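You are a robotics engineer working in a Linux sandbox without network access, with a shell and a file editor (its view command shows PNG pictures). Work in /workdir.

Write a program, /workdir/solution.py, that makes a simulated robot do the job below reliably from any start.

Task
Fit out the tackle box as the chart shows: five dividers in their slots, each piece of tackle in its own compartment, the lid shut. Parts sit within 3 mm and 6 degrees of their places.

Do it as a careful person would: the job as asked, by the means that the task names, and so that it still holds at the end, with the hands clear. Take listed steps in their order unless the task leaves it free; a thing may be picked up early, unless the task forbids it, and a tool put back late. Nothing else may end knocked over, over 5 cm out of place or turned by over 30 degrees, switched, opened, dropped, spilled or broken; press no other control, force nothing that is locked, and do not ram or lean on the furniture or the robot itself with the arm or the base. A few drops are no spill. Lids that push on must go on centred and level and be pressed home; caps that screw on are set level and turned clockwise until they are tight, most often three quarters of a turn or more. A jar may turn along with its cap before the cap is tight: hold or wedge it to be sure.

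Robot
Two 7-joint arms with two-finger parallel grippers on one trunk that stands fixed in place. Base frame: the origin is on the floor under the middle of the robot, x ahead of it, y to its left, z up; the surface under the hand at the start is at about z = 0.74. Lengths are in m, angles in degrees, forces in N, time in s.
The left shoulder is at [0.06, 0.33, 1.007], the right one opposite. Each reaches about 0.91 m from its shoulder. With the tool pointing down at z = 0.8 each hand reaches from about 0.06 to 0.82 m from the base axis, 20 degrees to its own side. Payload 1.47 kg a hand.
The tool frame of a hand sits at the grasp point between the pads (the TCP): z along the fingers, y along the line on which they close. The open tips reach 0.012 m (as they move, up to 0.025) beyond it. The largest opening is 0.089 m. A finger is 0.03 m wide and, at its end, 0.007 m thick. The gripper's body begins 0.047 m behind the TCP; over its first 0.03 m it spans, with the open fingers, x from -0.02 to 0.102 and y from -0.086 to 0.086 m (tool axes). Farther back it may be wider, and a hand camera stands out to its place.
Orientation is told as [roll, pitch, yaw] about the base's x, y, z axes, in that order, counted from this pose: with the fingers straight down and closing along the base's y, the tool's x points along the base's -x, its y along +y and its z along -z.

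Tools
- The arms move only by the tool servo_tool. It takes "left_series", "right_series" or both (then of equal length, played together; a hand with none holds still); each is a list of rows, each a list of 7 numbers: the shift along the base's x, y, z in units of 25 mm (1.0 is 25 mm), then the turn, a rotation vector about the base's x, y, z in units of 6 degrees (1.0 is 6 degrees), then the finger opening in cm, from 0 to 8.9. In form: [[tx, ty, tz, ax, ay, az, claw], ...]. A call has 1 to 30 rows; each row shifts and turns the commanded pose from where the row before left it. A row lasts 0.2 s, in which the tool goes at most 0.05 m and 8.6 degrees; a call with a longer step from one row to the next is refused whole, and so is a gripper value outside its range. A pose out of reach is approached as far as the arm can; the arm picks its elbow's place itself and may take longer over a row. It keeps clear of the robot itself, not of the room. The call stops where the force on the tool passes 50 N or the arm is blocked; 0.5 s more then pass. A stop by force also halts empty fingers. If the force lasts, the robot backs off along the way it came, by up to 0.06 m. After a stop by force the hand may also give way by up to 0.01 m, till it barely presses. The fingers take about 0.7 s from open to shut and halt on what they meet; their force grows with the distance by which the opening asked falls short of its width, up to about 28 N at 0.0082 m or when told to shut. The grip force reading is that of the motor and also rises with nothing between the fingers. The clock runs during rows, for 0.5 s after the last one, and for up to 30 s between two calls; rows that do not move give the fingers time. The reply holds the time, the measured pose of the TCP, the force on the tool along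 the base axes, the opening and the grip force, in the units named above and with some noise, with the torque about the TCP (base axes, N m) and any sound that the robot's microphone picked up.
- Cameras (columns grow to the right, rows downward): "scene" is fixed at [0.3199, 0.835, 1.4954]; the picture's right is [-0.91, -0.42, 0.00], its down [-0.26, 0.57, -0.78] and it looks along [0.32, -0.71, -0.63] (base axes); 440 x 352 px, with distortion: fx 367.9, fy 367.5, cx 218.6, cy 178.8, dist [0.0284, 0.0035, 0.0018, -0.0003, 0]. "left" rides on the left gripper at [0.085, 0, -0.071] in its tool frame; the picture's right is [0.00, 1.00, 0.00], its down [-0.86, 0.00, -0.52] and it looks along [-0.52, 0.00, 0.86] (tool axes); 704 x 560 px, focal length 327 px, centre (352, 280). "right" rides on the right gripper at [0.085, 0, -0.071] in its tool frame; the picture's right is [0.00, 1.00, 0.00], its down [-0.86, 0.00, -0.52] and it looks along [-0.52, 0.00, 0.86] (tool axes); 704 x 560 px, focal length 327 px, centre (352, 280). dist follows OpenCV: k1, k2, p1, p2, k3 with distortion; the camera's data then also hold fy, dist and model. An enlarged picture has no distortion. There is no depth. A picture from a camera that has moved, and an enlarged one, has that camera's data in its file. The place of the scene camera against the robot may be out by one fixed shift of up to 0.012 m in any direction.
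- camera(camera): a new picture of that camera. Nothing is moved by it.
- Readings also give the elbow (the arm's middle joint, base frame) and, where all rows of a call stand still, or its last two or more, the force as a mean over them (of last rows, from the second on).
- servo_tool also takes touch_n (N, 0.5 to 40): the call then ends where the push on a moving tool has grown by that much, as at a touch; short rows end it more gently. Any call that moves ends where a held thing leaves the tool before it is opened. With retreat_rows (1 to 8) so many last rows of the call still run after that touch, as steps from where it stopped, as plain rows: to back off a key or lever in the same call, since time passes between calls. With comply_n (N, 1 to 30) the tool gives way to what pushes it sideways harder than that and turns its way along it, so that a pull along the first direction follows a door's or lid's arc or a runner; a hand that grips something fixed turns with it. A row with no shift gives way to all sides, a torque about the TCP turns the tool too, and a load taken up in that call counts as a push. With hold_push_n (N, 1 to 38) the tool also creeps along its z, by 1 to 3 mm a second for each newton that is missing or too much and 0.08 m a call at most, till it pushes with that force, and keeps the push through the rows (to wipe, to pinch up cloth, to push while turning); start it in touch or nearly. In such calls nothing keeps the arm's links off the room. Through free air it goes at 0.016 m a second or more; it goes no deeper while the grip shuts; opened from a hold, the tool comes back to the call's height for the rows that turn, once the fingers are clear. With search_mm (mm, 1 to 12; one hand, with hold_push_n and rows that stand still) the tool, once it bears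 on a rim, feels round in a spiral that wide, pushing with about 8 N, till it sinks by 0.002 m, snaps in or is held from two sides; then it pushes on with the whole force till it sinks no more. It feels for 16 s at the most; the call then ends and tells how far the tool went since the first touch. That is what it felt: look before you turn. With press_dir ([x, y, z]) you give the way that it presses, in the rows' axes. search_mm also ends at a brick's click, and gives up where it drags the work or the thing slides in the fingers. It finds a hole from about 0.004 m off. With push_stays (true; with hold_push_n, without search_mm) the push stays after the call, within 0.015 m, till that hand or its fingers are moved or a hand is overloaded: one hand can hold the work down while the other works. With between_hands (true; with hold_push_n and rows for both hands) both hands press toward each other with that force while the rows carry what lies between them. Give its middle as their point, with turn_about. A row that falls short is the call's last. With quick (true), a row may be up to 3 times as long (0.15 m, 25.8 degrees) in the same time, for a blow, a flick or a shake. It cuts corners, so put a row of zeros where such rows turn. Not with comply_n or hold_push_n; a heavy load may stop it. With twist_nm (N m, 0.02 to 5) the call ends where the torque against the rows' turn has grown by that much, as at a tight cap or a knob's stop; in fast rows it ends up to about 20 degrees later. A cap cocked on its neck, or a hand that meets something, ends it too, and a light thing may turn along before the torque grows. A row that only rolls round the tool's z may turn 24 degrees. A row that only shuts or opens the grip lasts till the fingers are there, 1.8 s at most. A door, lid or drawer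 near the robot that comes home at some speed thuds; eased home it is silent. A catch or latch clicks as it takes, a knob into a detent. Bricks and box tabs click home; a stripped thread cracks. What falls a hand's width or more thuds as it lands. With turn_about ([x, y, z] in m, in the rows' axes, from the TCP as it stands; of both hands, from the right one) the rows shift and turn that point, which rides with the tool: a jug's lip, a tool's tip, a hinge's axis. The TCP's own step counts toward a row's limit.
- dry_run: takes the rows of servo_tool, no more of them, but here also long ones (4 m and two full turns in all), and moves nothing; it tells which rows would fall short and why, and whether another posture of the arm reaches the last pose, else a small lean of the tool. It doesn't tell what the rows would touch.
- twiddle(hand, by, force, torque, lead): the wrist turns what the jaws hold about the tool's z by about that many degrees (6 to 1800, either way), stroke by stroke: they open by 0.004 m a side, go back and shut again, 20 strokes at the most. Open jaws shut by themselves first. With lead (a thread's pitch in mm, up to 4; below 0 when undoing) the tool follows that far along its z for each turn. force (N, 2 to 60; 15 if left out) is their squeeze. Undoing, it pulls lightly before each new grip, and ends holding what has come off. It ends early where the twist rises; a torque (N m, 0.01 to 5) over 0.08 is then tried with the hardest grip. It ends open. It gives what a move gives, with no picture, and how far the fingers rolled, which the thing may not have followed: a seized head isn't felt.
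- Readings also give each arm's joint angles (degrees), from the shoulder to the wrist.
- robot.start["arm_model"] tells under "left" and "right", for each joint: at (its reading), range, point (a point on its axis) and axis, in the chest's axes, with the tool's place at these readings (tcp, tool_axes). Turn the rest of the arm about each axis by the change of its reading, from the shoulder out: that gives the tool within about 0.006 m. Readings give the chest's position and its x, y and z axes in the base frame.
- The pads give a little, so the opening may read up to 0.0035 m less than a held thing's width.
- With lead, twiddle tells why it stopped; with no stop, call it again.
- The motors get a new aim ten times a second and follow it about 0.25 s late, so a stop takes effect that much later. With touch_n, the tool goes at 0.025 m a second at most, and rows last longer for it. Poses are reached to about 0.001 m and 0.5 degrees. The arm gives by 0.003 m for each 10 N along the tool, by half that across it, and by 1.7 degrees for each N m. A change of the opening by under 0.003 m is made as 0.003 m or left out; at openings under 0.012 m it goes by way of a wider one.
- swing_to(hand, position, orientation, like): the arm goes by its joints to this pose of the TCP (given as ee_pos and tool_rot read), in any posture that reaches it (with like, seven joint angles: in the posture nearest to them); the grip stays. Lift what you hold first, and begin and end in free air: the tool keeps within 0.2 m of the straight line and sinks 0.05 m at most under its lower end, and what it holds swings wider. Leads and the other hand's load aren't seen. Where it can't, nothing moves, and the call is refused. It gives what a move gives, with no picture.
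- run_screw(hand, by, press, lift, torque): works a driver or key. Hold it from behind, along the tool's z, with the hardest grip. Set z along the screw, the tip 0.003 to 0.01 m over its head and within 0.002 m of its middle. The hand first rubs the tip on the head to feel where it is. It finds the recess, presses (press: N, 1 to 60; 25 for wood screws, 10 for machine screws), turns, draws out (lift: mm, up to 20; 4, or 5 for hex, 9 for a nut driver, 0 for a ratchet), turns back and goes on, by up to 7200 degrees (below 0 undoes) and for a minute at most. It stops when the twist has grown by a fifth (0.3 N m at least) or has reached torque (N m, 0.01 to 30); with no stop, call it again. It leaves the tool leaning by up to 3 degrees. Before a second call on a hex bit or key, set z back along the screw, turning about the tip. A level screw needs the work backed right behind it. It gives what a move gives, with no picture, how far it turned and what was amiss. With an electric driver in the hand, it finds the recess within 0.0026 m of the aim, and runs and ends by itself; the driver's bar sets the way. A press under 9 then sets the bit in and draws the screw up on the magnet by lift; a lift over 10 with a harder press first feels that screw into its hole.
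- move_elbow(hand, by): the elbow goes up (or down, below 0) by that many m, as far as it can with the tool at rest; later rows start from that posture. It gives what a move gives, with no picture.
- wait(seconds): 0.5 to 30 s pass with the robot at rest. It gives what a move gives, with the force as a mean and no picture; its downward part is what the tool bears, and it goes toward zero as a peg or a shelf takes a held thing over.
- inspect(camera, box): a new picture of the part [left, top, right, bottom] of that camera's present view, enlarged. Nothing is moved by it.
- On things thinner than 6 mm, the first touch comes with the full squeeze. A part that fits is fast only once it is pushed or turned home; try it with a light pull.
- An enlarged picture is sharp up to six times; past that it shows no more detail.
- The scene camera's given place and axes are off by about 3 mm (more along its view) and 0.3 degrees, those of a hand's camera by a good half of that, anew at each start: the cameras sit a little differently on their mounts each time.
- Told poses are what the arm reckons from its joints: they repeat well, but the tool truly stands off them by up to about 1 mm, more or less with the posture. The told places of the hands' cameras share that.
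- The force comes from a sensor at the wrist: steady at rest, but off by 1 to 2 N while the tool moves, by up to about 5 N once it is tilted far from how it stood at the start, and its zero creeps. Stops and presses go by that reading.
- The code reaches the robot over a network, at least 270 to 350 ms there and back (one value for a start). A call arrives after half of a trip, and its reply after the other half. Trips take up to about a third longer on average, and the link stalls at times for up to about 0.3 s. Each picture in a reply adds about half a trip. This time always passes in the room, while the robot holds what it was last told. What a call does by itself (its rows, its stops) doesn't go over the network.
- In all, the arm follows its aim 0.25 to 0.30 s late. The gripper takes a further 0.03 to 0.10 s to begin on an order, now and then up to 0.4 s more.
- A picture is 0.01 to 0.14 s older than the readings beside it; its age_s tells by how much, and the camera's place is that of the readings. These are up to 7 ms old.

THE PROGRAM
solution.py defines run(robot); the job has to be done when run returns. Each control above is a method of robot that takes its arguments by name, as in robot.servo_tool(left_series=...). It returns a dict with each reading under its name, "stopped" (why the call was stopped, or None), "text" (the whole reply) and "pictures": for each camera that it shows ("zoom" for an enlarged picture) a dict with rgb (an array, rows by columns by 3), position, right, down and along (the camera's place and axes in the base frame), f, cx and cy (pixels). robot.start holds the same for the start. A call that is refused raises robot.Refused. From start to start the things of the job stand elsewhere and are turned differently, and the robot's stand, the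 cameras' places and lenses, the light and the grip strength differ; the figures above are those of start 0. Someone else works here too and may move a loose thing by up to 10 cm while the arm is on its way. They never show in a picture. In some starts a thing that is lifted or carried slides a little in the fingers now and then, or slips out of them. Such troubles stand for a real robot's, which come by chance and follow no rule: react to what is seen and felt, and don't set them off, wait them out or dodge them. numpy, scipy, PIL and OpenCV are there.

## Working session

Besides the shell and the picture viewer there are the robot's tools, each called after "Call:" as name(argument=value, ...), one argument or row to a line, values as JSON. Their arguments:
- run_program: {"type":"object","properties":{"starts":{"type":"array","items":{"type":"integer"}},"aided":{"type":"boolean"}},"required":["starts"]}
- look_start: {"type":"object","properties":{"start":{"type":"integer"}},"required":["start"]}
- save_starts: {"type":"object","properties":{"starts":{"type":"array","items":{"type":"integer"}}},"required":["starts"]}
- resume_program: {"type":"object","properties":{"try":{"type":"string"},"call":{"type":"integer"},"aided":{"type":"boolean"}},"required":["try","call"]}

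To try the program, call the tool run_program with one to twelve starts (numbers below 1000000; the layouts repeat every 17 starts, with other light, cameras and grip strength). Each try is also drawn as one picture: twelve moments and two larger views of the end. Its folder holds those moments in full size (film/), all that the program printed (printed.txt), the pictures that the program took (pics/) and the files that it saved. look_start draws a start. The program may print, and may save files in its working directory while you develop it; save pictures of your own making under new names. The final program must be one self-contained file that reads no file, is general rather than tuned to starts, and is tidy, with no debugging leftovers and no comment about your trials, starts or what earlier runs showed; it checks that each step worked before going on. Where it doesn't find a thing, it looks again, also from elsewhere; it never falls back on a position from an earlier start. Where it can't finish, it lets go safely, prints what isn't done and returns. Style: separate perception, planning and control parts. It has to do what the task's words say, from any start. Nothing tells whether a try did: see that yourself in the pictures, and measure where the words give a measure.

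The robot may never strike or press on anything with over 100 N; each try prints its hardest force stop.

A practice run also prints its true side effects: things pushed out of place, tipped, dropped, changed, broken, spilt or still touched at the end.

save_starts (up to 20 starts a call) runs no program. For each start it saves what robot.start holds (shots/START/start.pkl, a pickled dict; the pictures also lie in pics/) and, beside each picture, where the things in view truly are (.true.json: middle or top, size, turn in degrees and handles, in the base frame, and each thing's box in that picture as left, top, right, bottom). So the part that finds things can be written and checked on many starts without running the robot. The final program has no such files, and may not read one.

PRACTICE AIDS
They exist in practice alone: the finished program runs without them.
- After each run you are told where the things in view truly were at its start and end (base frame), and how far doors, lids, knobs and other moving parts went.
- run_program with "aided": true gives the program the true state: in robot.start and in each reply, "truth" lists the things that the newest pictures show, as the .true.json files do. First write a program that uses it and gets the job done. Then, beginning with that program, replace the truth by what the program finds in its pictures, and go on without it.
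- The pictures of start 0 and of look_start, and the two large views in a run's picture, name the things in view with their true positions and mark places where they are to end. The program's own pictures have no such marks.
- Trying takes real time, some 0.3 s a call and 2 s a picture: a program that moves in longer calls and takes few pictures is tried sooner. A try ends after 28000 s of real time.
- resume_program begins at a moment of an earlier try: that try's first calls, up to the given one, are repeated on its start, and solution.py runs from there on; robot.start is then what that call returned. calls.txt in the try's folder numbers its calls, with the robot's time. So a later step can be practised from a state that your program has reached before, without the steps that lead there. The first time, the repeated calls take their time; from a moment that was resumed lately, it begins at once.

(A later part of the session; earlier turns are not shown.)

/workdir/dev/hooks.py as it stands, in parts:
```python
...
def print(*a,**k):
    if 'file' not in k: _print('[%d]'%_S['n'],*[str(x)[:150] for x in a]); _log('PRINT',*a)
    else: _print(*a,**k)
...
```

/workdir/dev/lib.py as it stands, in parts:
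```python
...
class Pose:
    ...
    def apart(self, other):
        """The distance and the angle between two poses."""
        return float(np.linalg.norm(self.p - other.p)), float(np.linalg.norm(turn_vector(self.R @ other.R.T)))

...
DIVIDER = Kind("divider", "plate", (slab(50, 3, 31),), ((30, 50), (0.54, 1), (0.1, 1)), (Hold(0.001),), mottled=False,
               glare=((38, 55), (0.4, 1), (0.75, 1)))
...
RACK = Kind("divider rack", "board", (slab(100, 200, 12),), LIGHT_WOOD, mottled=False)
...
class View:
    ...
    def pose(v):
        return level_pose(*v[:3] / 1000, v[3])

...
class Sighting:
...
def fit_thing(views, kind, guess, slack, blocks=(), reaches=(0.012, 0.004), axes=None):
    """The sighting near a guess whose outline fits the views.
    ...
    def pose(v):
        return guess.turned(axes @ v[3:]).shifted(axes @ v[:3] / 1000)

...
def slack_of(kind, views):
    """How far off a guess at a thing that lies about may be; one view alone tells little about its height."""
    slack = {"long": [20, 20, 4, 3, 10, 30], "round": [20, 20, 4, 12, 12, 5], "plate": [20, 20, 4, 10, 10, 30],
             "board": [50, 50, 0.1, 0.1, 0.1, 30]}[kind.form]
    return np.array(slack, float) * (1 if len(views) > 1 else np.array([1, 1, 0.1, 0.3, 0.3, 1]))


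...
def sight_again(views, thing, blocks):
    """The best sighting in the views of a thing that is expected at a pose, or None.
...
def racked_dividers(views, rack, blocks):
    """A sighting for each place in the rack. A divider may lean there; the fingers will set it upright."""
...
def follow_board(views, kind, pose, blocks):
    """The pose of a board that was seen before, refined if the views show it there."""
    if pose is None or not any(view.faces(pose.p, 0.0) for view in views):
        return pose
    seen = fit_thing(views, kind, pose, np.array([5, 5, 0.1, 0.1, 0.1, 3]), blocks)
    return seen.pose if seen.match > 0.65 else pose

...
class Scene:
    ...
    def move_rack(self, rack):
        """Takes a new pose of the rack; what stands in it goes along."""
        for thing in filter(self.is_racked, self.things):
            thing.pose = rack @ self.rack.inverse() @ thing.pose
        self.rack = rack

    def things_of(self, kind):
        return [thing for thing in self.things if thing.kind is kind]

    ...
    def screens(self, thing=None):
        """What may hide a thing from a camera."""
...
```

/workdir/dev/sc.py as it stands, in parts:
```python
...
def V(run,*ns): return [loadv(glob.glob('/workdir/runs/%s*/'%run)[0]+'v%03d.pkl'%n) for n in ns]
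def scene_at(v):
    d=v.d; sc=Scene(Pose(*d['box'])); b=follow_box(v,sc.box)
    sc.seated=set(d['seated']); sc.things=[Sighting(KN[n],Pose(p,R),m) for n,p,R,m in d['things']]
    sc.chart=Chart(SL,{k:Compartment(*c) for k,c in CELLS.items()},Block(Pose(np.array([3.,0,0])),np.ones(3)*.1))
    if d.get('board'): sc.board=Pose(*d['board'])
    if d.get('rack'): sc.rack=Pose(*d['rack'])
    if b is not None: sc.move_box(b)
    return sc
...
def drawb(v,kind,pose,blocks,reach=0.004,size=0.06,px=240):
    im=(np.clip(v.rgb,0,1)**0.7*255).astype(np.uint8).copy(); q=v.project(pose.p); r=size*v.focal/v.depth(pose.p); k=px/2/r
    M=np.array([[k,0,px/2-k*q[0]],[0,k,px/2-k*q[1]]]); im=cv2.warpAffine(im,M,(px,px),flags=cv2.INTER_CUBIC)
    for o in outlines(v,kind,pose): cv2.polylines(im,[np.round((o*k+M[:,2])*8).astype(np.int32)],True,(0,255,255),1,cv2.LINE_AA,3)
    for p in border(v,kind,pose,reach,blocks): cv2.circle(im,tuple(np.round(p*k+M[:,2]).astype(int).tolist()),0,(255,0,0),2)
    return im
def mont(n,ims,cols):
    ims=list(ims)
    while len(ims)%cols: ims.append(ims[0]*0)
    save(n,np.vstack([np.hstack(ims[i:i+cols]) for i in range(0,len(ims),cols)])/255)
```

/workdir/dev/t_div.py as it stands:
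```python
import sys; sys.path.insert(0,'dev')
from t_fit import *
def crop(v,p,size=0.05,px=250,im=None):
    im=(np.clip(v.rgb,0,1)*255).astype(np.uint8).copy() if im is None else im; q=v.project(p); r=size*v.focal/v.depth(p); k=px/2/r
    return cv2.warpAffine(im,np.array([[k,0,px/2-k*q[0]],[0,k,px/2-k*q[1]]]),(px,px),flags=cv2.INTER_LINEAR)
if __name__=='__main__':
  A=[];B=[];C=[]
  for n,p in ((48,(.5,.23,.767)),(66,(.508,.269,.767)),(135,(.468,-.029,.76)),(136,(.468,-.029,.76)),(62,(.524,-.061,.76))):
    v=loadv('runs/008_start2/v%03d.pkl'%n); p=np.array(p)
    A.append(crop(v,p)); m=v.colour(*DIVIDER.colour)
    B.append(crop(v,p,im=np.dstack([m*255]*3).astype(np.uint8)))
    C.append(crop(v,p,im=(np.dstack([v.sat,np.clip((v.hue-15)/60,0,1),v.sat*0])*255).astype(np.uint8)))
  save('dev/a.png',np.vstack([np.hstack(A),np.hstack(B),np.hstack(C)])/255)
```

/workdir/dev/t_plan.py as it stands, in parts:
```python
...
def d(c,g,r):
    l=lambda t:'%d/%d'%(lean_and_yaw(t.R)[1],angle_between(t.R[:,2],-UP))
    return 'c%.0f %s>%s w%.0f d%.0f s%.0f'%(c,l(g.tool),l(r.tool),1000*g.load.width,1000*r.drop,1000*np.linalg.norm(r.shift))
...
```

```bash
cd /workdir && cat dev/trk.py; python3 - <<'E'
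import sys; sys.path.insert(0,'/workdir/dev')
from sc import *
import glob,os
fs=sorted(glob.glob('/workdir/runs/032_start26/v*.pkl')); 
ns=[int(os.path.basename(f)[1:4]) for f in fs]
for n in ns:
    if 40<n<165:
        v=V('032_start26',n)[0]
        print(n,v.side,[(tuple(int(1000*x) for x in t['centre']),t['yaw'],t['tilt']) for t in v.d['truth'] or [] if ('divider' in t['name']) and t['centre'][1]>0.05])
E
```

```text
import sys,glob,pickle
last={}
for f in sorted(glob.glob('/workdir/runs/%s*/v*.pkl'%sys.argv[1]),key=lambda f:int(f.split('/v')[-1][:-4])):
    d=pickle.load(open(f,'rb'))
    for t in d['truth'] or []:
        if any(k in t['name'] for k in sys.argv[2:]):
            s=(tuple(round(1000*x) for x in t['centre']),t.get('yaw'),t.get('tilt'))
            o=last.get(t['name'])
            if o is None or max(abs(a-b) for a,b in zip(o[0],s[0]))>1 or abs((o[1] or 0)-(s[1] or 0))>1: print(f.split('/')[-1][:-4],t['name'],s); last[t['name']]=s
42 right [((615, 250, 767), -90.0, 0), ((615, 210, 767), -90.0, 0), ((615, 170, 767), -90.0, 0), ((615, 130, 767), -90.0, 0), ((615, 90, 767), -90.0, 0)]
45 right [((615, 250, 767), -90.0, 0), ((615, 210, 767), -90.0, 0), ((615, 170, 767), -90.0, 0), ((615, 130, 767), -90.0, 0), ((615, 90, 767), -90.0, 0), ((615, 170, 750), -90.0, 0)]
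55 left [((616, 254, 768), -90.0, 10), ((616, 214, 768), -90.0, 10), ((615, 173, 767), -90.0, 0), ((615, 133, 767), -90.0, 0), ((616, 172, 750), -90.0, 0)]
57 left [((616, 254, 768), -90.0, 10), ((616, 214, 768), -90.0, 10), ((615, 173, 767), -90.0, 0), ((615, 133, 767), -90.0, 0), ((616, 172, 750), -90.0, 0)]
58 right [((616, 254, 768), -90.0, 10), ((616, 214, 768), -90.0, 10), ((615, 173, 767), -90.0, 0), ((615, 133, 767), -90.0, 0), ((616, 172, 750), -90.0, 0)]
59 left [((616, 254, 768), -90.0, 10), ((616, 214, 768), -90.0, 10), ((615, 173, 767), -90.0, 0), ((615, 133, 767), -90.0, 0), ((616, 172, 750), -90.0, 0)]
64 left [((616, 254, 768), -90.0, 10), ((616, 214, 768), -90.0, 10), ((615, 173, 767), -90.0, 0), ((615, 133, 767), -90.0, 0), ((616, 172, 750), -90.0, 0)]
65 right [((616, 254, 768), -90.0, 10), ((616, 214, 768), -90.0, 10), ((615, 173, 767), -90.0, 0), ((615, 133, 767), -90.0, 0), ((616, 172, 750), -90.0, 0)]
66 left [((616, 254, 768), -90.0, 10), ((616, 214, 768), -90.0, 10), ((615, 173, 767), -90.0, 0), ((615, 133, 767), -90.0, 0), ((616, 172, 750), -90.0, 0)]
71 left [((616, 254, 768), -90.0, 10), ((616, 214, 768), -90.0, 10), ((615, 173, 767), -90.0, 0), ((615, 133, 767), -90.0, 0), ((616, 172, 750), -90.0, 0)]
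78 right [((616, 251, 767), -90.0, 0), ((615, 209, 768), -90.0, 10), ((615, 169, 768), -90.0, 8)]
79 left [((616, 251, 767), -90.0, 0), ((615, 209, 768), -90.0, 10), ((615, 169, 768), -90.0, 8)]
80 right [((616, 251, 767), -90.0, 0), ((615, 209, 768), -90.0, 10), ((615, 169, 768), -90.0, 8), ((615, 171, 750), -90.0, 0)]
85 right [((616, 251, 767), -90.0, 0), ((615, 209, 768), -90.0, 10), ((615, 169, 768), -90.0, 8), ((615, 171, 750), -90.0, 0)]
86 left [((616, 251, 767), -90.0, 0), ((615, 209, 768), -90.0, 10), ((615, 169, 768), -90.0, 8), ((615, 171, 750), -90.0, 0)]
87 right [((616, 251, 767), -90.0, 0), ((615, 209, 768), -90.0, 10), ((615, 169, 768), -90.0, 8), ((615, 171, 750), -90.0, 0)]
90 left [((616, 251, 767), -90.0, 0), ((615, 209, 768), -90.0, 10), ((615, 169, 768), -90.0, 8), ((615, 171, 750), -90.0, 0)]
97 right [((616, 251, 767), -90.0, 0), ((615, 209, 768), -90.0, 10), ((615, 171, 750), -90.0, 0)]
99 right [((616, 251, 767), -90.0, 0), ((615, 209, 768), -90.0, 10), ((615, 171, 750), -90.0, 0)]
100 left [((616, 251, 767), -90.0, 0), ((615, 209, 768), -90.0, 10), ((615, 171, 750), -90.0, 0)]
101 right [((616, 251, 767), -90.0, 0), ((615, 209, 768), -90.0, 10), ((615, 171, 750), -90.0, 0)]
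106 right [((616, 251, 767), -90.0, 0), ((615, 209, 768), -90.0, 10), ((615, 171, 750), -90.0, 0)]
107 left [((616, 251, 767), -90.0, 0), ((615, 209, 768), -90.0, 10), ((615, 171, 750), -90.0, 0)]
108 right [((616, 251, 767), -90.0, 0), ((615, 209, 768), -90.0, 10), ((615, 171, 750), -90.0, 0)]
111 left [((616, 251, 767), -90.0, 0), ((615, 209, 768), -90.0, 10), ((615, 171, 750), -90.0, 0)]
114 left [((616, 251, 767), -90.0, 0), ((615, 209, 768), -90.0, 10), ((615, 171, 750), -90.0, 0)]
117 left [((616, 251, 767), -90.0, 0), ((615, 209, 768), -90.0, 10), ((615, 171, 750), -90.0, 0)]
123 left [((616, 251, 767), -90.0, 0), ((615, 209, 768), -90.0, 10), ((615, 171, 750), -90.0, 0)]
130 right [((609, 246, 767), -81.0, 0), ((624, 168, 750), -81.0, 0)]
132 right [((609, 246, 767), -81.0, 0), ((624, 168, 750), -81.0, 0)]
133 left [((609, 246, 767), -81.0, 0), ((624, 168, 750), -81.0, 0)]
134 right [((609, 246, 767), -81.0, 0), ((624, 168, 750), -81.0, 0)]
139 right [((609, 246, 767), -81.0, 0), ((624, 168, 750), -81.0, 0)]
140 left [((609, 246, 767), -81.0, 0), ((624, 168, 750), -81.0, 0)]
141 right [((609, 246, 767), -81.0, 0), ((624, 168, 750), -81.0, 0)]
144 left [((609, 246, 767), -81.0, 0), ((624, 168, 750), -81.0, 0)]
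147 left [((609, 246, 767), -81.0, 0), ((624, 168, 750), -81.0, 0)]
150 left [((609, 246, 767), -81.0, 0), ((624, 168, 750), -81.0, 0)]
153 left [((609, 246, 767), -81.0, 0), ((624, 168, 750), -81.0, 0)]
160 right [((624, 166, 750), -81.0, 0)]
161 left [((624, 166, 750), -81.0, 0)]
162 right [((624, 166, 750), -81.0, 0)]
```

```bash
cd /workdir && cat src/e_things.py
```

```text
# ---- Loose things ----------------------------------------------------------------------------------------------------

@dataclass(eq=False)
class Sighting:
    """Where a thing was seen, and how well its outline there matches the views (0 to 1; 0 for a mere guess)."""
    kind: Kind
    pose: Pose
    match: float = 0.0
    views: tuple = ()

    def adopt(self, other):
        self.pose, self.match, self.views = other.pose, other.match, other.views

    def distance(self, points):
        local = self.pose.local(points)
        return np.min([(local @ faces[:, :3].T + faces[:, 3]).max(-1) for faces in self.kind.faces], 0)


def outlines(view, kind, pose):
    """The convex outline of each of the thing's parts in the picture."""
    pixels = [view.project(pose.apply(part)) for part in kind.parts]
    return [part[cv2.convexHull(part.astype(np.float32), returnPoints=False)[:, 0]] for part in pixels]


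def outline_distance(view, kind, pose, pixels):
    """How far, in mm, the pixels lie outside the thing's outline."""
    distances = []
    for corners in outlines(view, kind, pose):
        normals = (np.roll(corners, -1, 0) - corners) @ [[0, -1], [1, 0]]
        normals /= np.linalg.norm(normals, axis=1, keepdims=True) + 1e-9
        distances.append((pixels @ normals.T - (corners * normals).sum(1)).max(1))
    return np.min(distances, 0) * 1000 * view.depth(pose.p) / view.focal


def drawn(view, kind, pose, margin=0.0):
    """The mask of the pixels that the thing, grown by a margin, would cover."""
    mask, width = np.zeros(view.val.shape, np.uint8), round(2 * margin * view.focal / max(view.depth(pose.p), 0.03))
    for corners in outlines(view, kind, pose):
        corners = np.round(np.clip(corners, -4000, 4000) * 8).astype(np.int32)
        cv2.fillConvexPoly(mask, corners, 1, shift=3)
        if width > 1:
            cv2.polylines(mask, [corners], True, 1, width, shift=3)
    return mask > 0


def disc(pixels):
    return cv2.getStructuringElement(cv2.MORPH_ELLIPSE, (2 * int(max(pixels, 1)) + 1,) * 2)


def silhouette(view, kind, pose, reach):
    """The mask of what shows of the thing within reach of where it is expected.

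    That is its own colour, and whatever is joined to it and unlike the ground round about.
    """
    near = drawn(view, kind, pose, reach)
    own = near & view.own_colour(kind)
    mask = own.copy()
    if kind.mottled and own.any() and not near.all():
        ring, ground = drawn(view, kind, pose, reach + 0.005) & ~near, np.zeros((TINTS, TINTS), np.float32)
        np.add.at(ground, tuple(view.tint[ring].T), 1)
        common = cv2.GaussianBlur(ground, (0, 0), 1) > 0.002 * ground.sum()
        mask[near] |= ndimage.distance_transform_edt(~common)[tuple(view.tint[near].T)] > 1.5
        mask[near] |= (view.sat[near] < 0.16) & (view.val[near] > 1.3 * np.percentile(view.val[ring], 80))
    size = view.focal / max(view.depth(pose.p), 0.03) / 1000
    mask = cv2.morphologyEx(cv2.medianBlur(mask.astype(np.uint8), 3), cv2.MORPH_CLOSE, disc(size))
    _, labels = cv2.connectedComponents(mask)
    votes = np.bincount(labels[own & drawn(view, kind, pose, reach / 2)], minlength=2)
    votes[0] = 0
    return np.isin(labels, np.flatnonzero(votes > 0.05 * votes.max()))


def border(view, kind, pose, reach, blocks):
    """Up to some 120 pixels on the true border of the thing's silhouette."""
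    contours, _ = cv2.findContours(silhouette(view, kind, pose, reach).astype(np.uint8), cv2.RETR_EXTERNAL,
                                   cv2.CHAIN_APPROX_NONE)
    pixels = np.concatenate([np.zeros((0, 1, 2), int), *contours])[:, 0]
    inner = cv2.erode(drawn(view, kind, pose, reach).astype(np.uint8), disc(1))
    pixels = pixels[inner[pixels[:, 1], pixels[:, 0]] > 0][::len(pixels) // 120 + 1].astype(float)
    return pixels[is_shown(view, kind, pose, pixels, blocks)]


def is_shown(view, kind, pose, pixels, blocks):
    """At which of the pixels nothing stands between the camera and the thing."""
    front = Block(pose, kind.half).grown(0.004).entry(view.camera.p, view.rays(pixels)) + 0.007
    return ~view.hidden(pixels, np.minimum(front, view.depth(pose.p) + min(kind.half[1:].max(), 0.01)), blocks)


def overlap(view, kind, pose, blocks):
    """The shares of the thing's outline that show its own colour and its silhouette, and that should show it."""
    model, seen = drawn(view, kind, pose), silhouette(view, kind, pose, 0.008)
    if kind.form == "long" and seen.any():  # A dark back looks like shade, a white body like the floor.
        level = np.median(view.val[seen])
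        seen |= model & ((view.val < 0.5 * level) | ((view.sat < 0.16) & (view.val > max(0.9 * level, 0.45))))
    if kind.form != "plate":
        seen = ndimage.binary_fill_holes(seen)
    rows, columns = np.nonzero(model | seen)
    stride = len(rows) // 1500 + 1
    shown = is_shown(view, kind, pose, np.column_stack([columns, rows])[::stride].astype(float), blocks)
    at = rows[::stride][shown], columns[::stride][shown]
    whole = max(model.sum(), *(cv2.contourArea(corners.astype(np.float32)) for corners in outlines(view, kind, pose)))
    return np.array([(model & view.own_colour(kind))[at].sum(), (model & seen)[at].sum(), shown.sum()]) * stride / (
        whole + 1)


def match(views, kind, pose, blocks=()):
    coloured, common, union = np.sum([overlap(view, kind, pose, blocks) for view in views], 0)
    return float(min(common, coloured / kind.coloured) / (union + 0.08))


def fit_thing(views, kind, guess, slack, blocks=(), reaches=(0.012, 0.004), axes=None):
    """The sighting near a guess whose outline fits the views.

    slack tells how far off the guess may be, in mm along and degrees about the axes (its own if none are given).
    """
    axes = guess.R if axes is None else axes

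    def pose(v):
        return guess.turned(axes @ v[3:]).shifted(axes @ v[:3] / 1000)

    def misfit(v):
        off = np.concatenate([outline_distance(view, kind, pose(v), pixels) for view, pixels in zip(views, borders)])
        return np.concatenate([soft * np.arcsinh(off / soft), 2 * v / slack])

    values, views = np.zeros(6), [view for view in views if view.faces(guess.p, kind.half.max())]
    for reach in reaches:
        borders, soft = [border(view, kind, pose(values), reach, blocks) for view in views], 125 * reach
        if sum(map(len, borders)) < 12:
            return Sighting(kind, guess)
        values = least_squares(lambda v: misfit(v - 100), values + 100, method="lm", diff_step=1e-4, xtol=1e-5,
                               ftol=1e-3, max_nfev=150).x - 100
    return Sighting(kind, pose(values), match(views, kind, pose(values), blocks), tuple(views))


LYING_SLACK = np.array([20, 20, 0.05, 0.1, 0.1, 20])


def slack_of(kind, views):
    """How far off a guess at a thing that lies about may be; one view alone tells little about its height."""
    slack = {"long": [20, 20, 4, 3, 10, 30], "round": [20, 20, 4, 12, 12, 5], "plate": [20, 20, 4, 10, 10, 30],
             "board": [50, 50, 0.1, 0.1, 0.1, 30]}[kind.form]
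    return np.array(slack, float) * (1 if len(views) > 1 else np.array([1, 1, 0.1, 0.3, 0.3, 1]))


def postures(kind, middle, yaw):
    """The ways in which a thing may lie whose colour shows round a middle, stretched along a yaw."""
    if kind.form == "long":
        return [level_pose(*middle, yaw + flip) @ Pose(np.array([-kind.mark, 0, 0])) for flip in (0, 180)]
    if kind.form == "round":
        tilt = 30 if kind is SPOOL else 90
        return [Pose(middle)] + [Pose(middle, spin(way) @ turn([0, tilt, 0])) for way in range(0, 360, 60)]
    return [level_pose(*middle, yaw), *(Pose(middle, spin(yaw + way) @ turn([90, 0, 0])) for way in (0, 90))]


def colour_patches(view, kind, blocks=()):
    """The middle, on the level at which things lie, and the yaw of each patch of the kind's colour and size."""
    own = cv2.morphologyEx(view.own_colour(kind).astype(np.uint8), cv2.MORPH_OPEN, np.ones((2, 2)))
    _, labels, stats, middles = cv2.connectedComponentsWithStats(cv2.morphologyEx(own, cv2.MORPH_CLOSE, disc(1)))
    level, found = BOARD_Z + 0.004, []
    for index in np.flatnonzero(stats[1:, cv2.CC_STAT_AREA] > 20) + 1:
        middle = view.on_level(middles[index], level)
        depth = view.depth(middle)
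        share = stats[index, cv2.CC_STAT_AREA] * (depth / view.focal) ** 2 / (4 * np.prod(np.sort(kind.half)[1:]))
        if (0.2 * kind.coloured < share < 2 and (WORK_AREA[0] < middle[:2]).all() and (middle[:2] < WORK_AREA[1]).all()
                and not view.hidden(middles[index][None], depth, blocks)[0]):
            points = view.on_level(np.argwhere(labels == index)[:, ::-1], level)
            found.append((points.mean(0), heading(np.linalg.eigh(np.cov(points[:, :2].T))[1][:, 1]), share))
    return [patch[:2] for patch in sorted(found, key=lambda patch: abs(np.log(patch[2] / 0.7)))[:6]]


def label_votes(views, tub):
    """How much more the end of the tub toward its z looks like the one with the white label than the other does."""
    votes = 0.0
    for view, end in product(views, (-1, 1)):
        spots = tub.apply(grid(*[np.linspace(-0.006, 0.006, 5)] * 2, [end * TUB.half[2]]))
        facing = end * tub.R[:, 2] @ unit(view.camera.p - spots[12])
        if facing > 0.15 and not view.hidden(view.project(spots), view.depth(spots)).all():
            votes += end * facing * (view.sample(view.sat < 0.25, spots).mean() - 0.3)
    return votes


def eye_votes(views, pencil):
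    """How much more the end of the pencil lure toward its x looks like the one with the eye than the other does."""
    votes = 0.0
    for view, end in product(views, (-1, 1)):
        spots = pencil.apply(grid(end * np.linspace(0.029, 0.039, 11), np.linspace(-0.002, 0.002, 5), [0.0]))
        spots += 0.004 * unit(view.camera.p - pencil.p)
        ring = view.colour((15, 70), (0.08, 1), (0.1, 1)) | (view.val < 0.4 * np.median(view.sample(view.val, spots)))
        votes += end * view.sample(ring, spots).mean()
    return votes


def right_way_round(views, thing):
    """The sighting, turned end for end if its marks call for that; the outlines of two things don't tell."""
    if thing.kind is TUB and label_votes(views, thing.pose) < 0:
        return replace(thing, pose=thing.pose @ Pose(R=turn([180, 0, 0])))
    if thing.kind is PENCIL and eye_votes(views, thing.pose) < -0.04:
        return replace(thing, pose=thing.pose @ Pose(R=spin(180)))
    return thing


def search_thing(views, kind, blocks=()):
    """The sightings, best first, that fit the patches of the kind's colour in the views."""
    sightings = []
    for view in views[::-1]:
        for middle, yaw in colour_patches(view, kind, blocks):
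            if any(sighting.match > 0.75 and drawn(view, kind, sighting.pose)[tuple(view.pixel(middle)[::-1])]
                   for sighting in sightings):
                continue
            guesses = postures(kind, middle, yaw)[:1 if kind.form == "round" else None]
            rough = [fit_thing([view], kind, guess, slack_of(kind, [view]), blocks, (0.012,)) for guess in guesses]
            fits = [fit_thing(views, kind, one.pose, slack_of(kind, views), blocks, (0.02, 0.008, 0.004))
                    for one in rough if one.match > 0.35]
            if fits and kind.form == "round" and fits[0].match > 0.5:
                tilted = [fit_thing(views, kind, guess, slack_of(kind, views), blocks, (0.006, 0.004))
                          for guess in postures(kind, fits[0].pose.p, yaw)[1:]]
                fits += [replace(one, match=one.match - 0.01) for one in tilted]
            sightings += fits
    return sorted((right_way_round(views, sighting) for sighting in sightings), key=lambda sighting: -sighting.match)


def sight_again(views, thing, blocks):
    """The best sighting in the views of a thing that is expected at a pose, or None.

    A thing that was just set down most likely lies as it was left.
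    """
    kind = thing.kind
    if kind is DIVIDER:
        unchanged = fit_thing(views, kind, thing.pose, LYING_SLACK, blocks, (0.012, 0.004), np.eye(3))
        if unchanged.match > 0.68:
            return unchanged
    near = fit_thing(views, kind, thing.pose, slack_of(kind, views), blocks)
    trust = 0.15 if thing.match == 0 and kind is not DIVIDER and near.pose.apart(thing.pose)[0] < 0.008 else 0.02
    found = [one for one in search_thing(views, kind, blocks) if one.pose.apart(thing.pose)[0] < 0.2]
    best = max([near, *found], key=lambda one: one.match + trust * (one is near))
    if best.match + trust * (best is near) < 0.52:
        return None
    return right_way_round(views, best)


def settle(views, thing, levels, blocks):
    """The sighting refined by knowing that a thing lies on one of the levels, and flat where it looks nearly so."""
    kind, pose = thing.kind, thing.pose
    if kind.form == "long":
        pitch = np.degrees(np.arcsin(-pose.R[2, 0]))
        pose = level_pose(*pose.p, pose.yaw) @ Pose(R=turn([0, pitch if abs(pitch - kind.pitch) > 4 else kind.pitch, 0]))
    else:
        upward = max((sign * axis for axis in pose.R.T[2 if kind.form == "round" else 0:] for sign in (-1, 1)),
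                     key=lambda axis: axis[2])
        if angle_between(upward, UP) < (30 if kind is SINKER else 12):
            pose = pose.turned(swing(upward, UP))
    lowest = pose.apply(kind.points)[:, 2].min()
    level = min(levels, key=lambda z: abs(z + 0.001 - lowest))
    lying, gap = fit_lying(views, kind, kind.resting(pose, level), blocks), abs(level + 0.001 - lowest)
    return lying if gap < 0.0045 or (gap < 0.01 and lying.match > thing.match - 0.08) else thing


def fit_lying(views, kind, pose, blocks):
    """The sighting near a pose whose height and tilt are known."""
    return fit_thing(views, kind, pose, LYING_SLACK, blocks, (0.004,), np.eye(3))


def sight_in_place(views, thing, blocks):
    """The sighting of a thing if the views show it about where it was seen before, else None."""
    kind = thing.kind
    now = fit_thing(views, kind, thing.pose, slack_of(kind, views[:1]), blocks, (0.007, 0.004))
    shift, angle = now.pose.apart(thing.pose)
    shows = now.match > (0.2 if kind is DIVIDER else min(0.45, 0.7 * thing.match))
    return now if shows and shift < 0.007 and (angle < 12 or kind.form == "round") else None


def sight_held(views, kind, expected, axes, blocks):
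    """The sighting of a thing between fingers that close along the y of the axes, along which it can't slide.

    Tackle is partly hidden or shaded there; it counts as having slid only where the views leave no doubt.
    """
    seen = fit_thing(views, kind, expected, np.array([8, 0.7, 8, 1.5, 10, 1.5]), blocks, (0.012, 0.005, 0.0025), axes)
    unmoved = Sighting(kind, expected, match(views, kind, expected, blocks))
    shift, angle = seen.pose.apart(expected)
    plain = seen.match > unmoved.match + 0.1 and (kind.form == "round" or shift > 0.0065 or angle > 8)
    return seen if seen.match > 0.5 and (plain or kind is DIVIDER) else unmoved


def is_gone(views, thing, blocks):
    """Whether the views show the place of an earlier sighting without the thing."""
    facing = [view for view in views if view.faces(thing.pose.p, 0.0)]
    coloured, _, shown = sum((overlap(view, thing.kind, thing.pose, blocks) for view in facing), np.zeros(3))
    return thing.match == 0 or (shown > 0.6 and coloured < 0.3 * thing.kind.coloured * shown)


def is_part_of(thing, other):
    """Whether a sighting merely shows a part of another, better seen thing."""
    inside = other.distance(thing.pose.apply(thing.kind.rough_skin)) < 0.003
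    return other.kind is not thing.kind and other.match > thing.match - 0.05 and inside.mean() > 0.55


def distinct(things):
    """The sightings without those that repeat an earlier one."""
    return [thing for number, thing in enumerate(things)
            if all(thing.pose.apart(earlier.pose)[0] > 0.025 for earlier in things[:number])]


def racked_dividers(views, rack, blocks):
    """A sighting for each place in the rack. A divider may lean there; the fingers will set it upright."""
    places, sightings = rack_places(rack), []
    for place in places:
        hiding = [Block(other, DIVIDER.half) for other in places if other is not place] + rack_blocks(rack)[1:]
        seen = fit_thing(views, DIVIDER, place, np.array([4, 1, 0.05, 3, 0.1, 0.5]), [*blocks, *hiding], (0.006, 0.003))
        sightings.append(replace(seen, pose=place.shifted(place.R[:, 0] * place.local(seen.pose.p)[0])))
    return sightings


def is_seated(views, seat, blocks):
    """Whether the views show a divider's top edge just where it lies when the divider is right down in a seat."""
    edge, verdicts = seat.apply(grid(np.linspace(-0.018, 0.018, 9), [0.0], [DIVIDER.half[2]])), []
    for view in views:
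        across = unit(cross(seat.R[:, 0], view.camera.p - edge[4]))
        across *= np.copysign(1, across[2])
        shown = edge[~view.hidden(view.project(edge), view.depth(edge) - 0.004, blocks)]
        if len(shown) > 4:
            margin = 0.003 + DIVIDER.half[1] * abs(across @ seat.R[:, 1]) + 2 * view.depth(edge[4]) / view.focal
            on = view.sample(view.own_colour(DIVIDER) | view.colour(*SHINING_EDGE), shown - 0.001 * across[2] * across)
            beyond = view.sample(view.own_colour(DIVIDER), shown + margin * across)
            verdicts.append(on.mean() > 0.5 and beyond.mean() < 0.3)
    return bool(verdicts) and all(verdicts)


def lid_angle(views, box):
    """How far the lid stands open, by where its tab shows; None if it doesn't."""
    tab = grid(np.linspace(-TAB_END + 0.002, -LID_LENGTH - 0.002, 4), np.linspace(-0.017, 0.017, 9), [0.002])
    angles = np.arange(0, 131.0)
    points = np.array([lid_frame(box, angle).apply(tab) for angle in angles])
    shares = [view.sample(view.own_colour(DIVIDER), points).mean(1) for view in views]
    score = np.mean(shares, 0)
    return float(angles[score > score.max() - 0.05].mean()) if score.max() > 0.3 else None


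PLAN_CELL = 0.003


def plan_of(views, colour, z, blocks=()):
    """A plan of the level z over the work area: 1 where most of the views that show a place show that colour there."""
    axes = [np.arange(low, high, PLAN_CELL) for low, high in WORK_AREA.T]
    points = np.pad(grid(*axes), ((0, 0), (0, 1)), constant_values=z)
    votes = sum((view.sample(view.colour(*colour), points, 0.5) - 0.5) * (view.depth(points) > 0.05)
                * ~view.hidden(view.project(points), view.depth(points), blocks) for view in views)
    return (votes > 0.1).reshape(len(axes[0]), -1).astype(np.uint8)


def bare_table(views):
    """A plan that tells how far round each place the views show nothing but the table's top."""
    plan = cv2.morphologyEx(plan_of(views, TABLE_WOOD, TABLE_Z), cv2.MORPH_CLOSE, disc(1))
    return ndimage.distance_transform_edt(np.pad(plan, 1))[1:-1, 1:-1] * PLAN_CELL


def find_board(views, kind, blocks=()):
    """The pose of a board of light wood, or None."""
    plan, cell = plan_of(views, LIGHT_WOOD, BOARD_Z, blocks), PLAN_CELL
    plan = cv2.morphologyEx(cv2.morphologyEx(plan, cv2.MORPH_CLOSE, disc(1)), cv2.MORPH_OPEN, disc(3))
    sightings = []
    for contour in cv2.findContours(plan, cv2.RETR_EXTERNAL, cv2.CHAIN_APPROX_NONE)[0]:
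        if 0.4 < cv2.contourArea(contour) * cell ** 2 / (4 * kind.half[0] * kind.half[1]) < 1.7:
            middle, _, yaw = cv2.minAreaRect((contour[:, 0, ::-1] * cell + WORK_AREA[0]).astype(np.float32))
            sightings += [fit_thing(views, kind, level_pose(*middle, BOARD_Z - kind.half[2], wrap(yaw + way, 180)),
                                    slack_of(kind, views), blocks, (0.03, 0.012, 0.004)) for way in (0, 90)]
    best = max(sightings, key=lambda sighting: sighting.match, default=None)
    return best.pose if best and best.match > 0.6 else None


def follow_board(views, kind, pose, blocks):
    """The pose of a board that was seen before, refined if the views show it there."""
    if pose is None or not any(view.faces(pose.p, 0.0) for view in views):
        return pose
    seen = fit_thing(views, kind, pose, np.array([5, 5, 0.1, 0.1, 0.1, 3]), blocks)
    return seen.pose if seen.match > 0.65 else pose
```

```bash
cd /workdir && cat src/b_models.py
```

```text
# ======================================================================================================================
# Models of the things and of the hand
# ======================================================================================================================

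TABLE_Z = 0.74
WORK_AREA = np.array([[0.15, -0.75], [0.92, 0.6]])

# The box's frame lies in the middle of its rim, x toward the hinge and y to the left.
BOX_HALF = np.array([0.0825, 0.116])
BOX_HEIGHT = 0.036
WALL = 0.003
LANES, SLOTS = 3, 5
LANE_PITCH = (2 * BOX_HALF[0] - WALL) / LANES
SLOT_PITCH = 2 * (BOX_HALF[1] - WALL) / (SLOTS + 1)
RIM_Z = TABLE_Z + BOX_HEIGHT
FLOOR_Z = TABLE_Z + 0.0035


def lane_x(lane):
    """Lanes count from the front."""
    return (lane - (LANES - 1) / 2) * LANE_PITCH


def slot_y(slot):
    """Slots count from 1 at the left; 0 and SLOTS + 1 are the end walls."""
    return ((SLOTS + 1) / 2 - slot) * SLOT_PITCH


WIDE_OPEN = 0.0888
CAMERA = Pose(np.array([0.085, 0.0, -0.071]), turn([0, -31.1, 0]) @ spin(90))


def tip_reach(gap):
    """How far the finger tips stand out beyond the TCP; they swing on links."""
    return float(np.sqrt(0.055 ** 2 - (gap / 2 - 0.009) ** 2)) - 0.0299


@dataclass(frozen=True, eq=False)
class Block:
    """A cuboid: the pose of its middle and its half sizes."""
    pose: Pose
    half: np.ndarray

    @staticmethod
    def spanning(low, high, frame=Pose()):
        low, high = np.array(low, float), np.array(high, float)
        return Block(frame @ Pose((low + high) / 2), np.abs(high - low) / 2)

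    def moved(self, frame):
        return Block(frame @ self.pose, self.half)

    def distance(self, points):
        """How far one point, or each of a list of points, lies outside the block; below 0 inside it."""
        excess = np.ascontiguousarray((np.abs(self.pose.local(points)) - self.half).T)
        return np.sqrt((np.maximum(excess, 0) ** 2).sum(0)) + np.minimum(excess.max(0), 0)

    def entry(self, origin, rays):
        """After how many of its lengths each ray from the origin enters the block; infinite where it misses."""
        start, along = self.pose.local(origin), rays @ self.pose.R + 1e-12
        first, second = (-self.half - start) / along, (self.half - start) / along
        near, far = np.minimum(first, second).max(-1), np.maximum(first, second).min(-1)
        return np.where((near <= far) & (near > 0), near, np.inf)

    def grown(self, margin):
        return Block(self.pose, self.half + margin)

    def corners(self):
        return self.pose.apply(grid([-1, 1], [-1, 1], [-1, 1]) * self.half)

    def surface(self, spacing):
        points = grid(*(np.linspace(-1, 1, int(np.ceil(2 * half / spacing)) + 1) for half in self.half))
        return self.pose.apply(points[np.abs(points).max(1) > 0.999] * self.half)


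PAD_HALF = 0.015


def finger_blocks(gap):
    """The fingers in the tool frame: a plate with a narrower bar on its back, which tapers toward the tip."""
    tip, pad = tip_reach(gap), gap / 2
    layers = ((PAD_HALF, 0, 0.0075, 0), (0.009, 0.0075, 0.01, 0.0015), (0.009, 0.01, 0.0137, 0.006))
    return [Block.spanning((-width, side * (pad + inner), tip - low), (width, side * (pad + outer), tip - 0.044))
            for side in (-1, 1) for width, inner, outer, low in layers]


def body_blocks(gap):
    """The rest of the hand in the tool frame: links, housing, wrist and camera."""
    tip, pad, elbow = tip_reach(gap), gap / 2, 0.054 + 0.37 * gap
    blocks = [Block.spanning((-0.027, -0.054, -0.045), (0.027, 0.054, -0.080)),
              Block.spanning((-0.057, -0.050, -0.080), (0.045, 0.050, -0.150)),
              Block.spanning((-0.050, -0.050, -0.150), (0.050, 0.050, -0.290)),
              Block.spanning((0.045, -0.016, -0.064), (0.104, 0.016, -0.125))]
    for side in (-1, 1):
        blocks += [Block.spanning((-0.015, side * pad, tip - 0.039), (0.015, side * (pad + 0.018), tip - 0.070)),
                   Block.spanning((-0.009, side * pad, tip - 0.049), (0.009, side * (pad + 0.028), tip - 0.070)),
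                   Block.spanning((-0.008, side * pad, tip - 0.057), (0.008, side * (pad + 0.038), tip - 0.080)),
                   Block.spanning((-0.008, side * 0.04, tip - 0.066), (0.008, side * elbow, tip - 0.095))]
    return blocks


def hand_blocks(tool, gap):
    return [block.moved(tool) for block in finger_blocks(gap) + body_blocks(gap)]


def floor_block(box):
    return Block.spanning((*-BOX_HALF, -BOX_HEIGHT), (*BOX_HALF, FLOOR_Z - RIM_Z), box)


def wall_blocks(box):
    x, y = BOX_HALF
    spans = [((middle - WALL / 2, -y, -BOX_HEIGHT), (middle + WALL / 2, y, 0))
             for middle in lane_x(np.arange(LANES + 1) - 0.5)]
    spans += [((-x, side * y, -BOX_HEIGHT), (x, side * (y - WALL), 0)) for side in (-1, 1)]
    return [Block.spanning(low, high, box) for low, high in spans]


def rib_blocks(box):
    """The pairs of ribs that form the slots."""
    return [Block(box @ Pose(np.array([x, y, -BOX_HEIGHT / 2 - 0.001])), np.array([0.0045, 0.004, BOX_HEIGHT / 2]))
            for x, y in grid(lane_x(np.arange(LANES + 1) - 0.5), slot_y(np.arange(1, SLOTS + 1)))]


LID_OPEN = 125.0
HINGE = np.array([0.084, 0.0, 0.001])
LID_LENGTH, TAB_END = 0.167, 0.180


def lid_frame(box, angle):
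    """The lid's frame: the origin on the hinge, the lid along -x."""
    return box @ Pose(HINGE, turn([0, angle, 0]))


def lid_blocks(box, angle=LID_OPEN):
    frame = lid_frame(box, angle)
    return [Block.spanning((0, -BOX_HALF[1], -0.001), (-LID_LENGTH, BOX_HALF[1], 0.003), frame),
            Block.spanning((-LID_LENGTH, -0.02, -0.001), (-TAB_END, 0.02, 0.004), frame)]


def spindle(profile, flatness=1.0):
    """Points on a body along x, from its half widths in mm at places along it."""
    angles = np.linspace(0, 2 * np.pi, 16, endpoint=False)
    return np.array([(x, width * np.cos(angle), flatness * width * np.sin(angle))
                     for x, width in profile.items() for angle in angles]) / 1000


def drum(profile):
    """Points on a body round z, from its radii in mm at heights along it."""
    angles = np.linspace(0, 2 * np.pi, 32, endpoint=False)
    return np.array([(radius * np.cos(angle), radius * np.sin(angle), z)
                     for z, radius in profile.items() for angle in angles]) / 1000


def slab(*size):
    return grid([-1, 1], [-1, 1], [-1, 1]) * size / 2000


def lure(profile):
    return spindle(profile, 8 / max(profile.values()))


@dataclass(frozen=True)
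class Hold:
    """A place for the pads on a thing, with a cost for choosing it.

    The finger tips reach past the thing's middle by the bite. Lengthwise the pads are centred on the place or, with a
    side of -1 or 1, begin there and lie wholly on that side of it.
    """
    bite: float
    place: float = 0.0
    side: int = 0
    cost: float = 0.0


def lure_holds(tails, waist):
    """Fingers fit into a lane only round a lure's thin tail; its waist serves for moving it on the table."""
    return (*(Hold(0.006, place, -1, cost) for place, cost in zip(tails, (0, 1, 8))), Hold(0.0055, waist, 0, 3))


@dataclass(frozen=True, eq=False)
class Kind:
    """A kind of thing: its convex parts, and the ranges of hue, saturation and value of its own colour.

    A long thing has x toward its head or its white stem, a round one z along its axis, a plate y through its faces.
    A mottled thing shows its own colour on at least the coloured share of its outline, round the mark along its x.
    It lies at the pitch. The glare is its colour where it mirrors a lamp.
    """
    name: str
    form: str
    parts: tuple
    colour: tuple
    holds: tuple = ()
    mottled: bool = True
    coloured: float = 0.3
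    mark: float = 0.0
    pitch: float = 0.0
    glare: tuple = None

    @cached_property
    def points(self):
        return np.concatenate(self.parts)

    @cached_property
    def half(self):
        return np.abs(self.points).max(0)

    @cached_property
    def faces(self):
        return [np.unique(ConvexHull(part).equations.round(6), axis=0) for part in self.parts]

    @cached_property
    def skin(self):
        """Points about a millimetre apart along all of the thing's edges."""
        edges = [part[[face[corner - 1], face[corner]]] for part in self.parts for face in ConvexHull(part).simplices
                 for corner in range(3)]
        points = np.concatenate([np.linspace(*edge, int(np.linalg.norm(edge[1] - edge[0]) / 0.001) + 2)
                                 for edge in edges])
        return points[np.unique(points.round(3), axis=0, return_index=True)[1]]

    @cached_property
    def rough_skin(self):
        return self.skin[np.unique(np.round(self.skin / 0.004), axis=0, return_index=True)[1]]

    def resting(self, pose, z):
        """The pose at that height at which the thing's lowest point lies on the level z."""
        return pose.raised(z - pose.apply(self.points)[:, 2].min())


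MINNOW = Kind("minnow", "long", (lure({45: 2, 38: 5.5, 30: 8.3, 20: 9.9, 10: 10.2, 0: 9.6, -10: 8.2, -45: 2}),),
              ((100, 150), (0.3, 1), (0.12, 1)), lure_holds((-0.02, -0.014, -0.029), 0.008))
PENCIL = Kind("pencil", "long",
              (lure({46: 2.5, 38: 5.5, 28: 8, 15: 9.6, 0: 10.5, -12: 10.2, -24: 8.6, -35: 6.1, -46: 2}),),
              ((300, 345), (0.16, 1), (0.15, 1)),
              (*lure_holds((-0.022, -0.027, -0.034), -0.003), Hold(0.006, 0.022, 1, 1)))
CRANK = Kind("crank", "long", (lure({25: 2, 21: 7.5, 15: 10.8, 8: 12.3, 1: 12.5, -8: 11, -17: 7.5, -29: 2}),),
             ((19, 31), (0.62, 1), (0.2, 1)), lure_holds((-0.007, -0.0095, -0.017), 0.002),
             glare=((22, 38), (0.54, 1), (0.88, 1)))
POPPER = Kind("popper", "long", (lure({40: 11, 10: 11.5, 0: 11, -10: 9.3, -20: 7, -40: 2.3}),),
              ((347, 369), (0.42, 1), (0.12, 1)), lure_holds((-0.019, -0.014, -0.027), 0.005), mark=-0.005)
FLOAT = Kind("float", "long", (spindle({27: 1.3, 10: 4.8, -2: 7.5, -10: 8.8, -15: 8.8, -22: 6, -26: 2}),
                               spindle({50: 1.3, 20: 1.3}), spindle({-20: 2, -50: 2})),
             ((6, 20), (0.58, 1), (0.2, 1)),
             (Hold(0.0055, -0.002), Hold(0.0055, -0.009, 0, 0.5), Hold(0.0055, 0.004, 1, 4), Hold(0.0035, 0.013, 1, 8)),
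             coloured=0.12, mark=-0.026, pitch=7.0)
SINKER = Kind("sinker", "round", (drum({-11.5: 9, -3: 11.15, 1: 10.4, 6: 8, 11: 3.5}),),
              ((0, 360), (0, 0.17), (0.1, 0.62)), (Hold(0.0058),), coloured=0.4)
TUB = Kind("bead tub", "round", (drum({-11: 12, 5.5: 12}), drum({5.5: 13, 11: 13})), ((240, 290), (0.3, 1), (0.08, 1)),
           (Hold(-0.0062, cost=1), Hold(0.002)), coloured=0.2)
SPOOL = Kind("leader spool", "round", (drum({-8: 21, 8: 21}),), ((200, 235), (0.35, 1), (0.1, 1)), (Hold(0.002),))
SNUG = (SINKER, CRANK)  # The fingers that hold these fill a lane from wall to wall.
TACKLE = (MINNOW, PENCIL, CRANK, POPPER, SINKER, TUB, FLOAT, SPOOL)

DIVIDER = Kind("divider", "plate", (slab(50, 3, 31),), ((30, 50), (0.54, 1), (0.1, 1)), (Hold(0.001),), mottled=False,
               glare=((38, 55), (0.4, 1), (0.75, 1)))
SHINING_EDGE = ((36, 62), (0.18, 1), (0.6, 1))
DIVIDER_COUNT = 5
DRAWING_HALF = np.array([0.1125, 0.16])
TABLE_WOOD = ((14, 30), (0.12, 0.65), (0.12, 1))
LIGHT_WOOD = ((30, 45), (0.15, 1), (0.15, 1))
BOARD = Kind("tackle board", "board", (slab(220, 230, 12),), LIGHT_WOOD, mottled=False)
RACK = Kind("divider rack", "board", (slab(100, 200, 12),), LIGHT_WOOD, mottled=False)
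BOARD_Z = TABLE_Z + 2 * BOARD.half[2]

TABLE = Block.spanning((0.1, -1.5, 0), (1.5, 1.5, TABLE_Z))
RACK_PITCH = 0.04


def board_blocks(board):
    """The tackle board with the rails and pegs of its cradle."""
    top = BOARD.half[2]
    return ([Block(board, BOARD.half)]
            + [Block.spanning((x - 0.002, 0.029, top), (x + 0.002, 0.053, top + 0.005), board) for x in (0.018, 0.038)]
            + [Block.spanning((0.022, y - 0.003, top), (0.036, y + 0.003, top + 0.007), board) for y in (0.007, 0.09)])


def rack_places(rack):
    """The poses in which dividers stand in the rack."""
    return [rack @ Pose(np.array([0, RACK_PITCH * (place - (DIVIDER_COUNT - 1) / 2), RACK.half[2] + DIVIDER.half[2]]))
            for place in range(DIVIDER_COUNT)]


def rack_blocks(rack):
    """The rack with a pair of rails at each place."""
    low = -DIVIDER.half[2]
    return [Block(rack, RACK.half)] + [
        Block.spanning((-0.029, side * 0.0025, low), (0.029, side * 0.0065, low + 0.008), place)
        for place in rack_places(rack) for side in (-1, 1)]


def divider_seat(box, lane, slot):
    return box @ Pose(np.array([lane_x(lane), slot_y(slot), FLOOR_Z - RIM_Z + DIVIDER.half[2]]))
```

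```bash
cd /workdir && cat > dev/t_rack.py <<'E'
from sc import *
vs=V('032_start26',111,114,117,123)
ims=[]
for group in ([vs[0]],vs[1:3]):
    sc=scene_at(group[0])
    th=min(sc.things_of(DIVIDER),key=lambda t:abs(t.pose.p[1]-.21))
    rack=follow_board(group,RACK,sc.rack,sc.screens()); print('rack',rack.p,rack.yaw,sc.rack.p,sc.rack.yaw)
    sc.move_rack(rack)
    now=fit_thing(group,DIVIDER,th.pose,slack_of(DIVIDER,group[:1]),sc.screens(th),(0.007,0.004)); print(now.match,now.pose.apart(th.pose))
    print([(round(r.match,2),r.pose.p.round(3)) for r in racked_dividers(group,rack,sc.screens())])
    s=sight_again(group,th,sc.screens(th)); print(s and (s.match,s.pose.apart(th.pose)))
    for v in group: ims.append(drawb(v,DIVIDER,th.pose,sc.screens(th),px=400))
mont('dev/a.png',ims,3)
E
cd /workdir && python3 dev/t_rack.py
```

```text
rack [0.61582244 0.17195271 0.74600312] 0.1824229069410216 [0.61582244 0.17195271 0.74600312] 0.1824229069410216
0.07620910869466309 (0.0005153838913822525, 1.0926599752784256)
[(0.15, array([0.615, 0.092, 0.768])), (0.16, array([0.614, 0.132, 0.768])), (0.13, array([0.618, 0.172, 0.768])), (0.08, array([0.616, 0.212, 0.768])), (0.88, array([0.614, 0.252, 0.767]))]
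None
rack [0.61582244 0.17195271 0.74600312] 0.1824229069410216 [0.61582244 0.17195271 0.74600312] 0.1824229069410216
0.9111724198307604 (0.004503593173830073, 9.210651269091326)
[(0.13, array([0.616, 0.092, 0.768])), (0.12, array([0.617, 0.132, 0.768])), (0.14, array([0.616, 0.172, 0.768])), (0.27, array([0.616, 0.212, 0.768])), (0.86, array([0.615, 0.252, 0.767]))]
(0.7865490335523945, (0.007706078786978379, 10.951028916544356))
```

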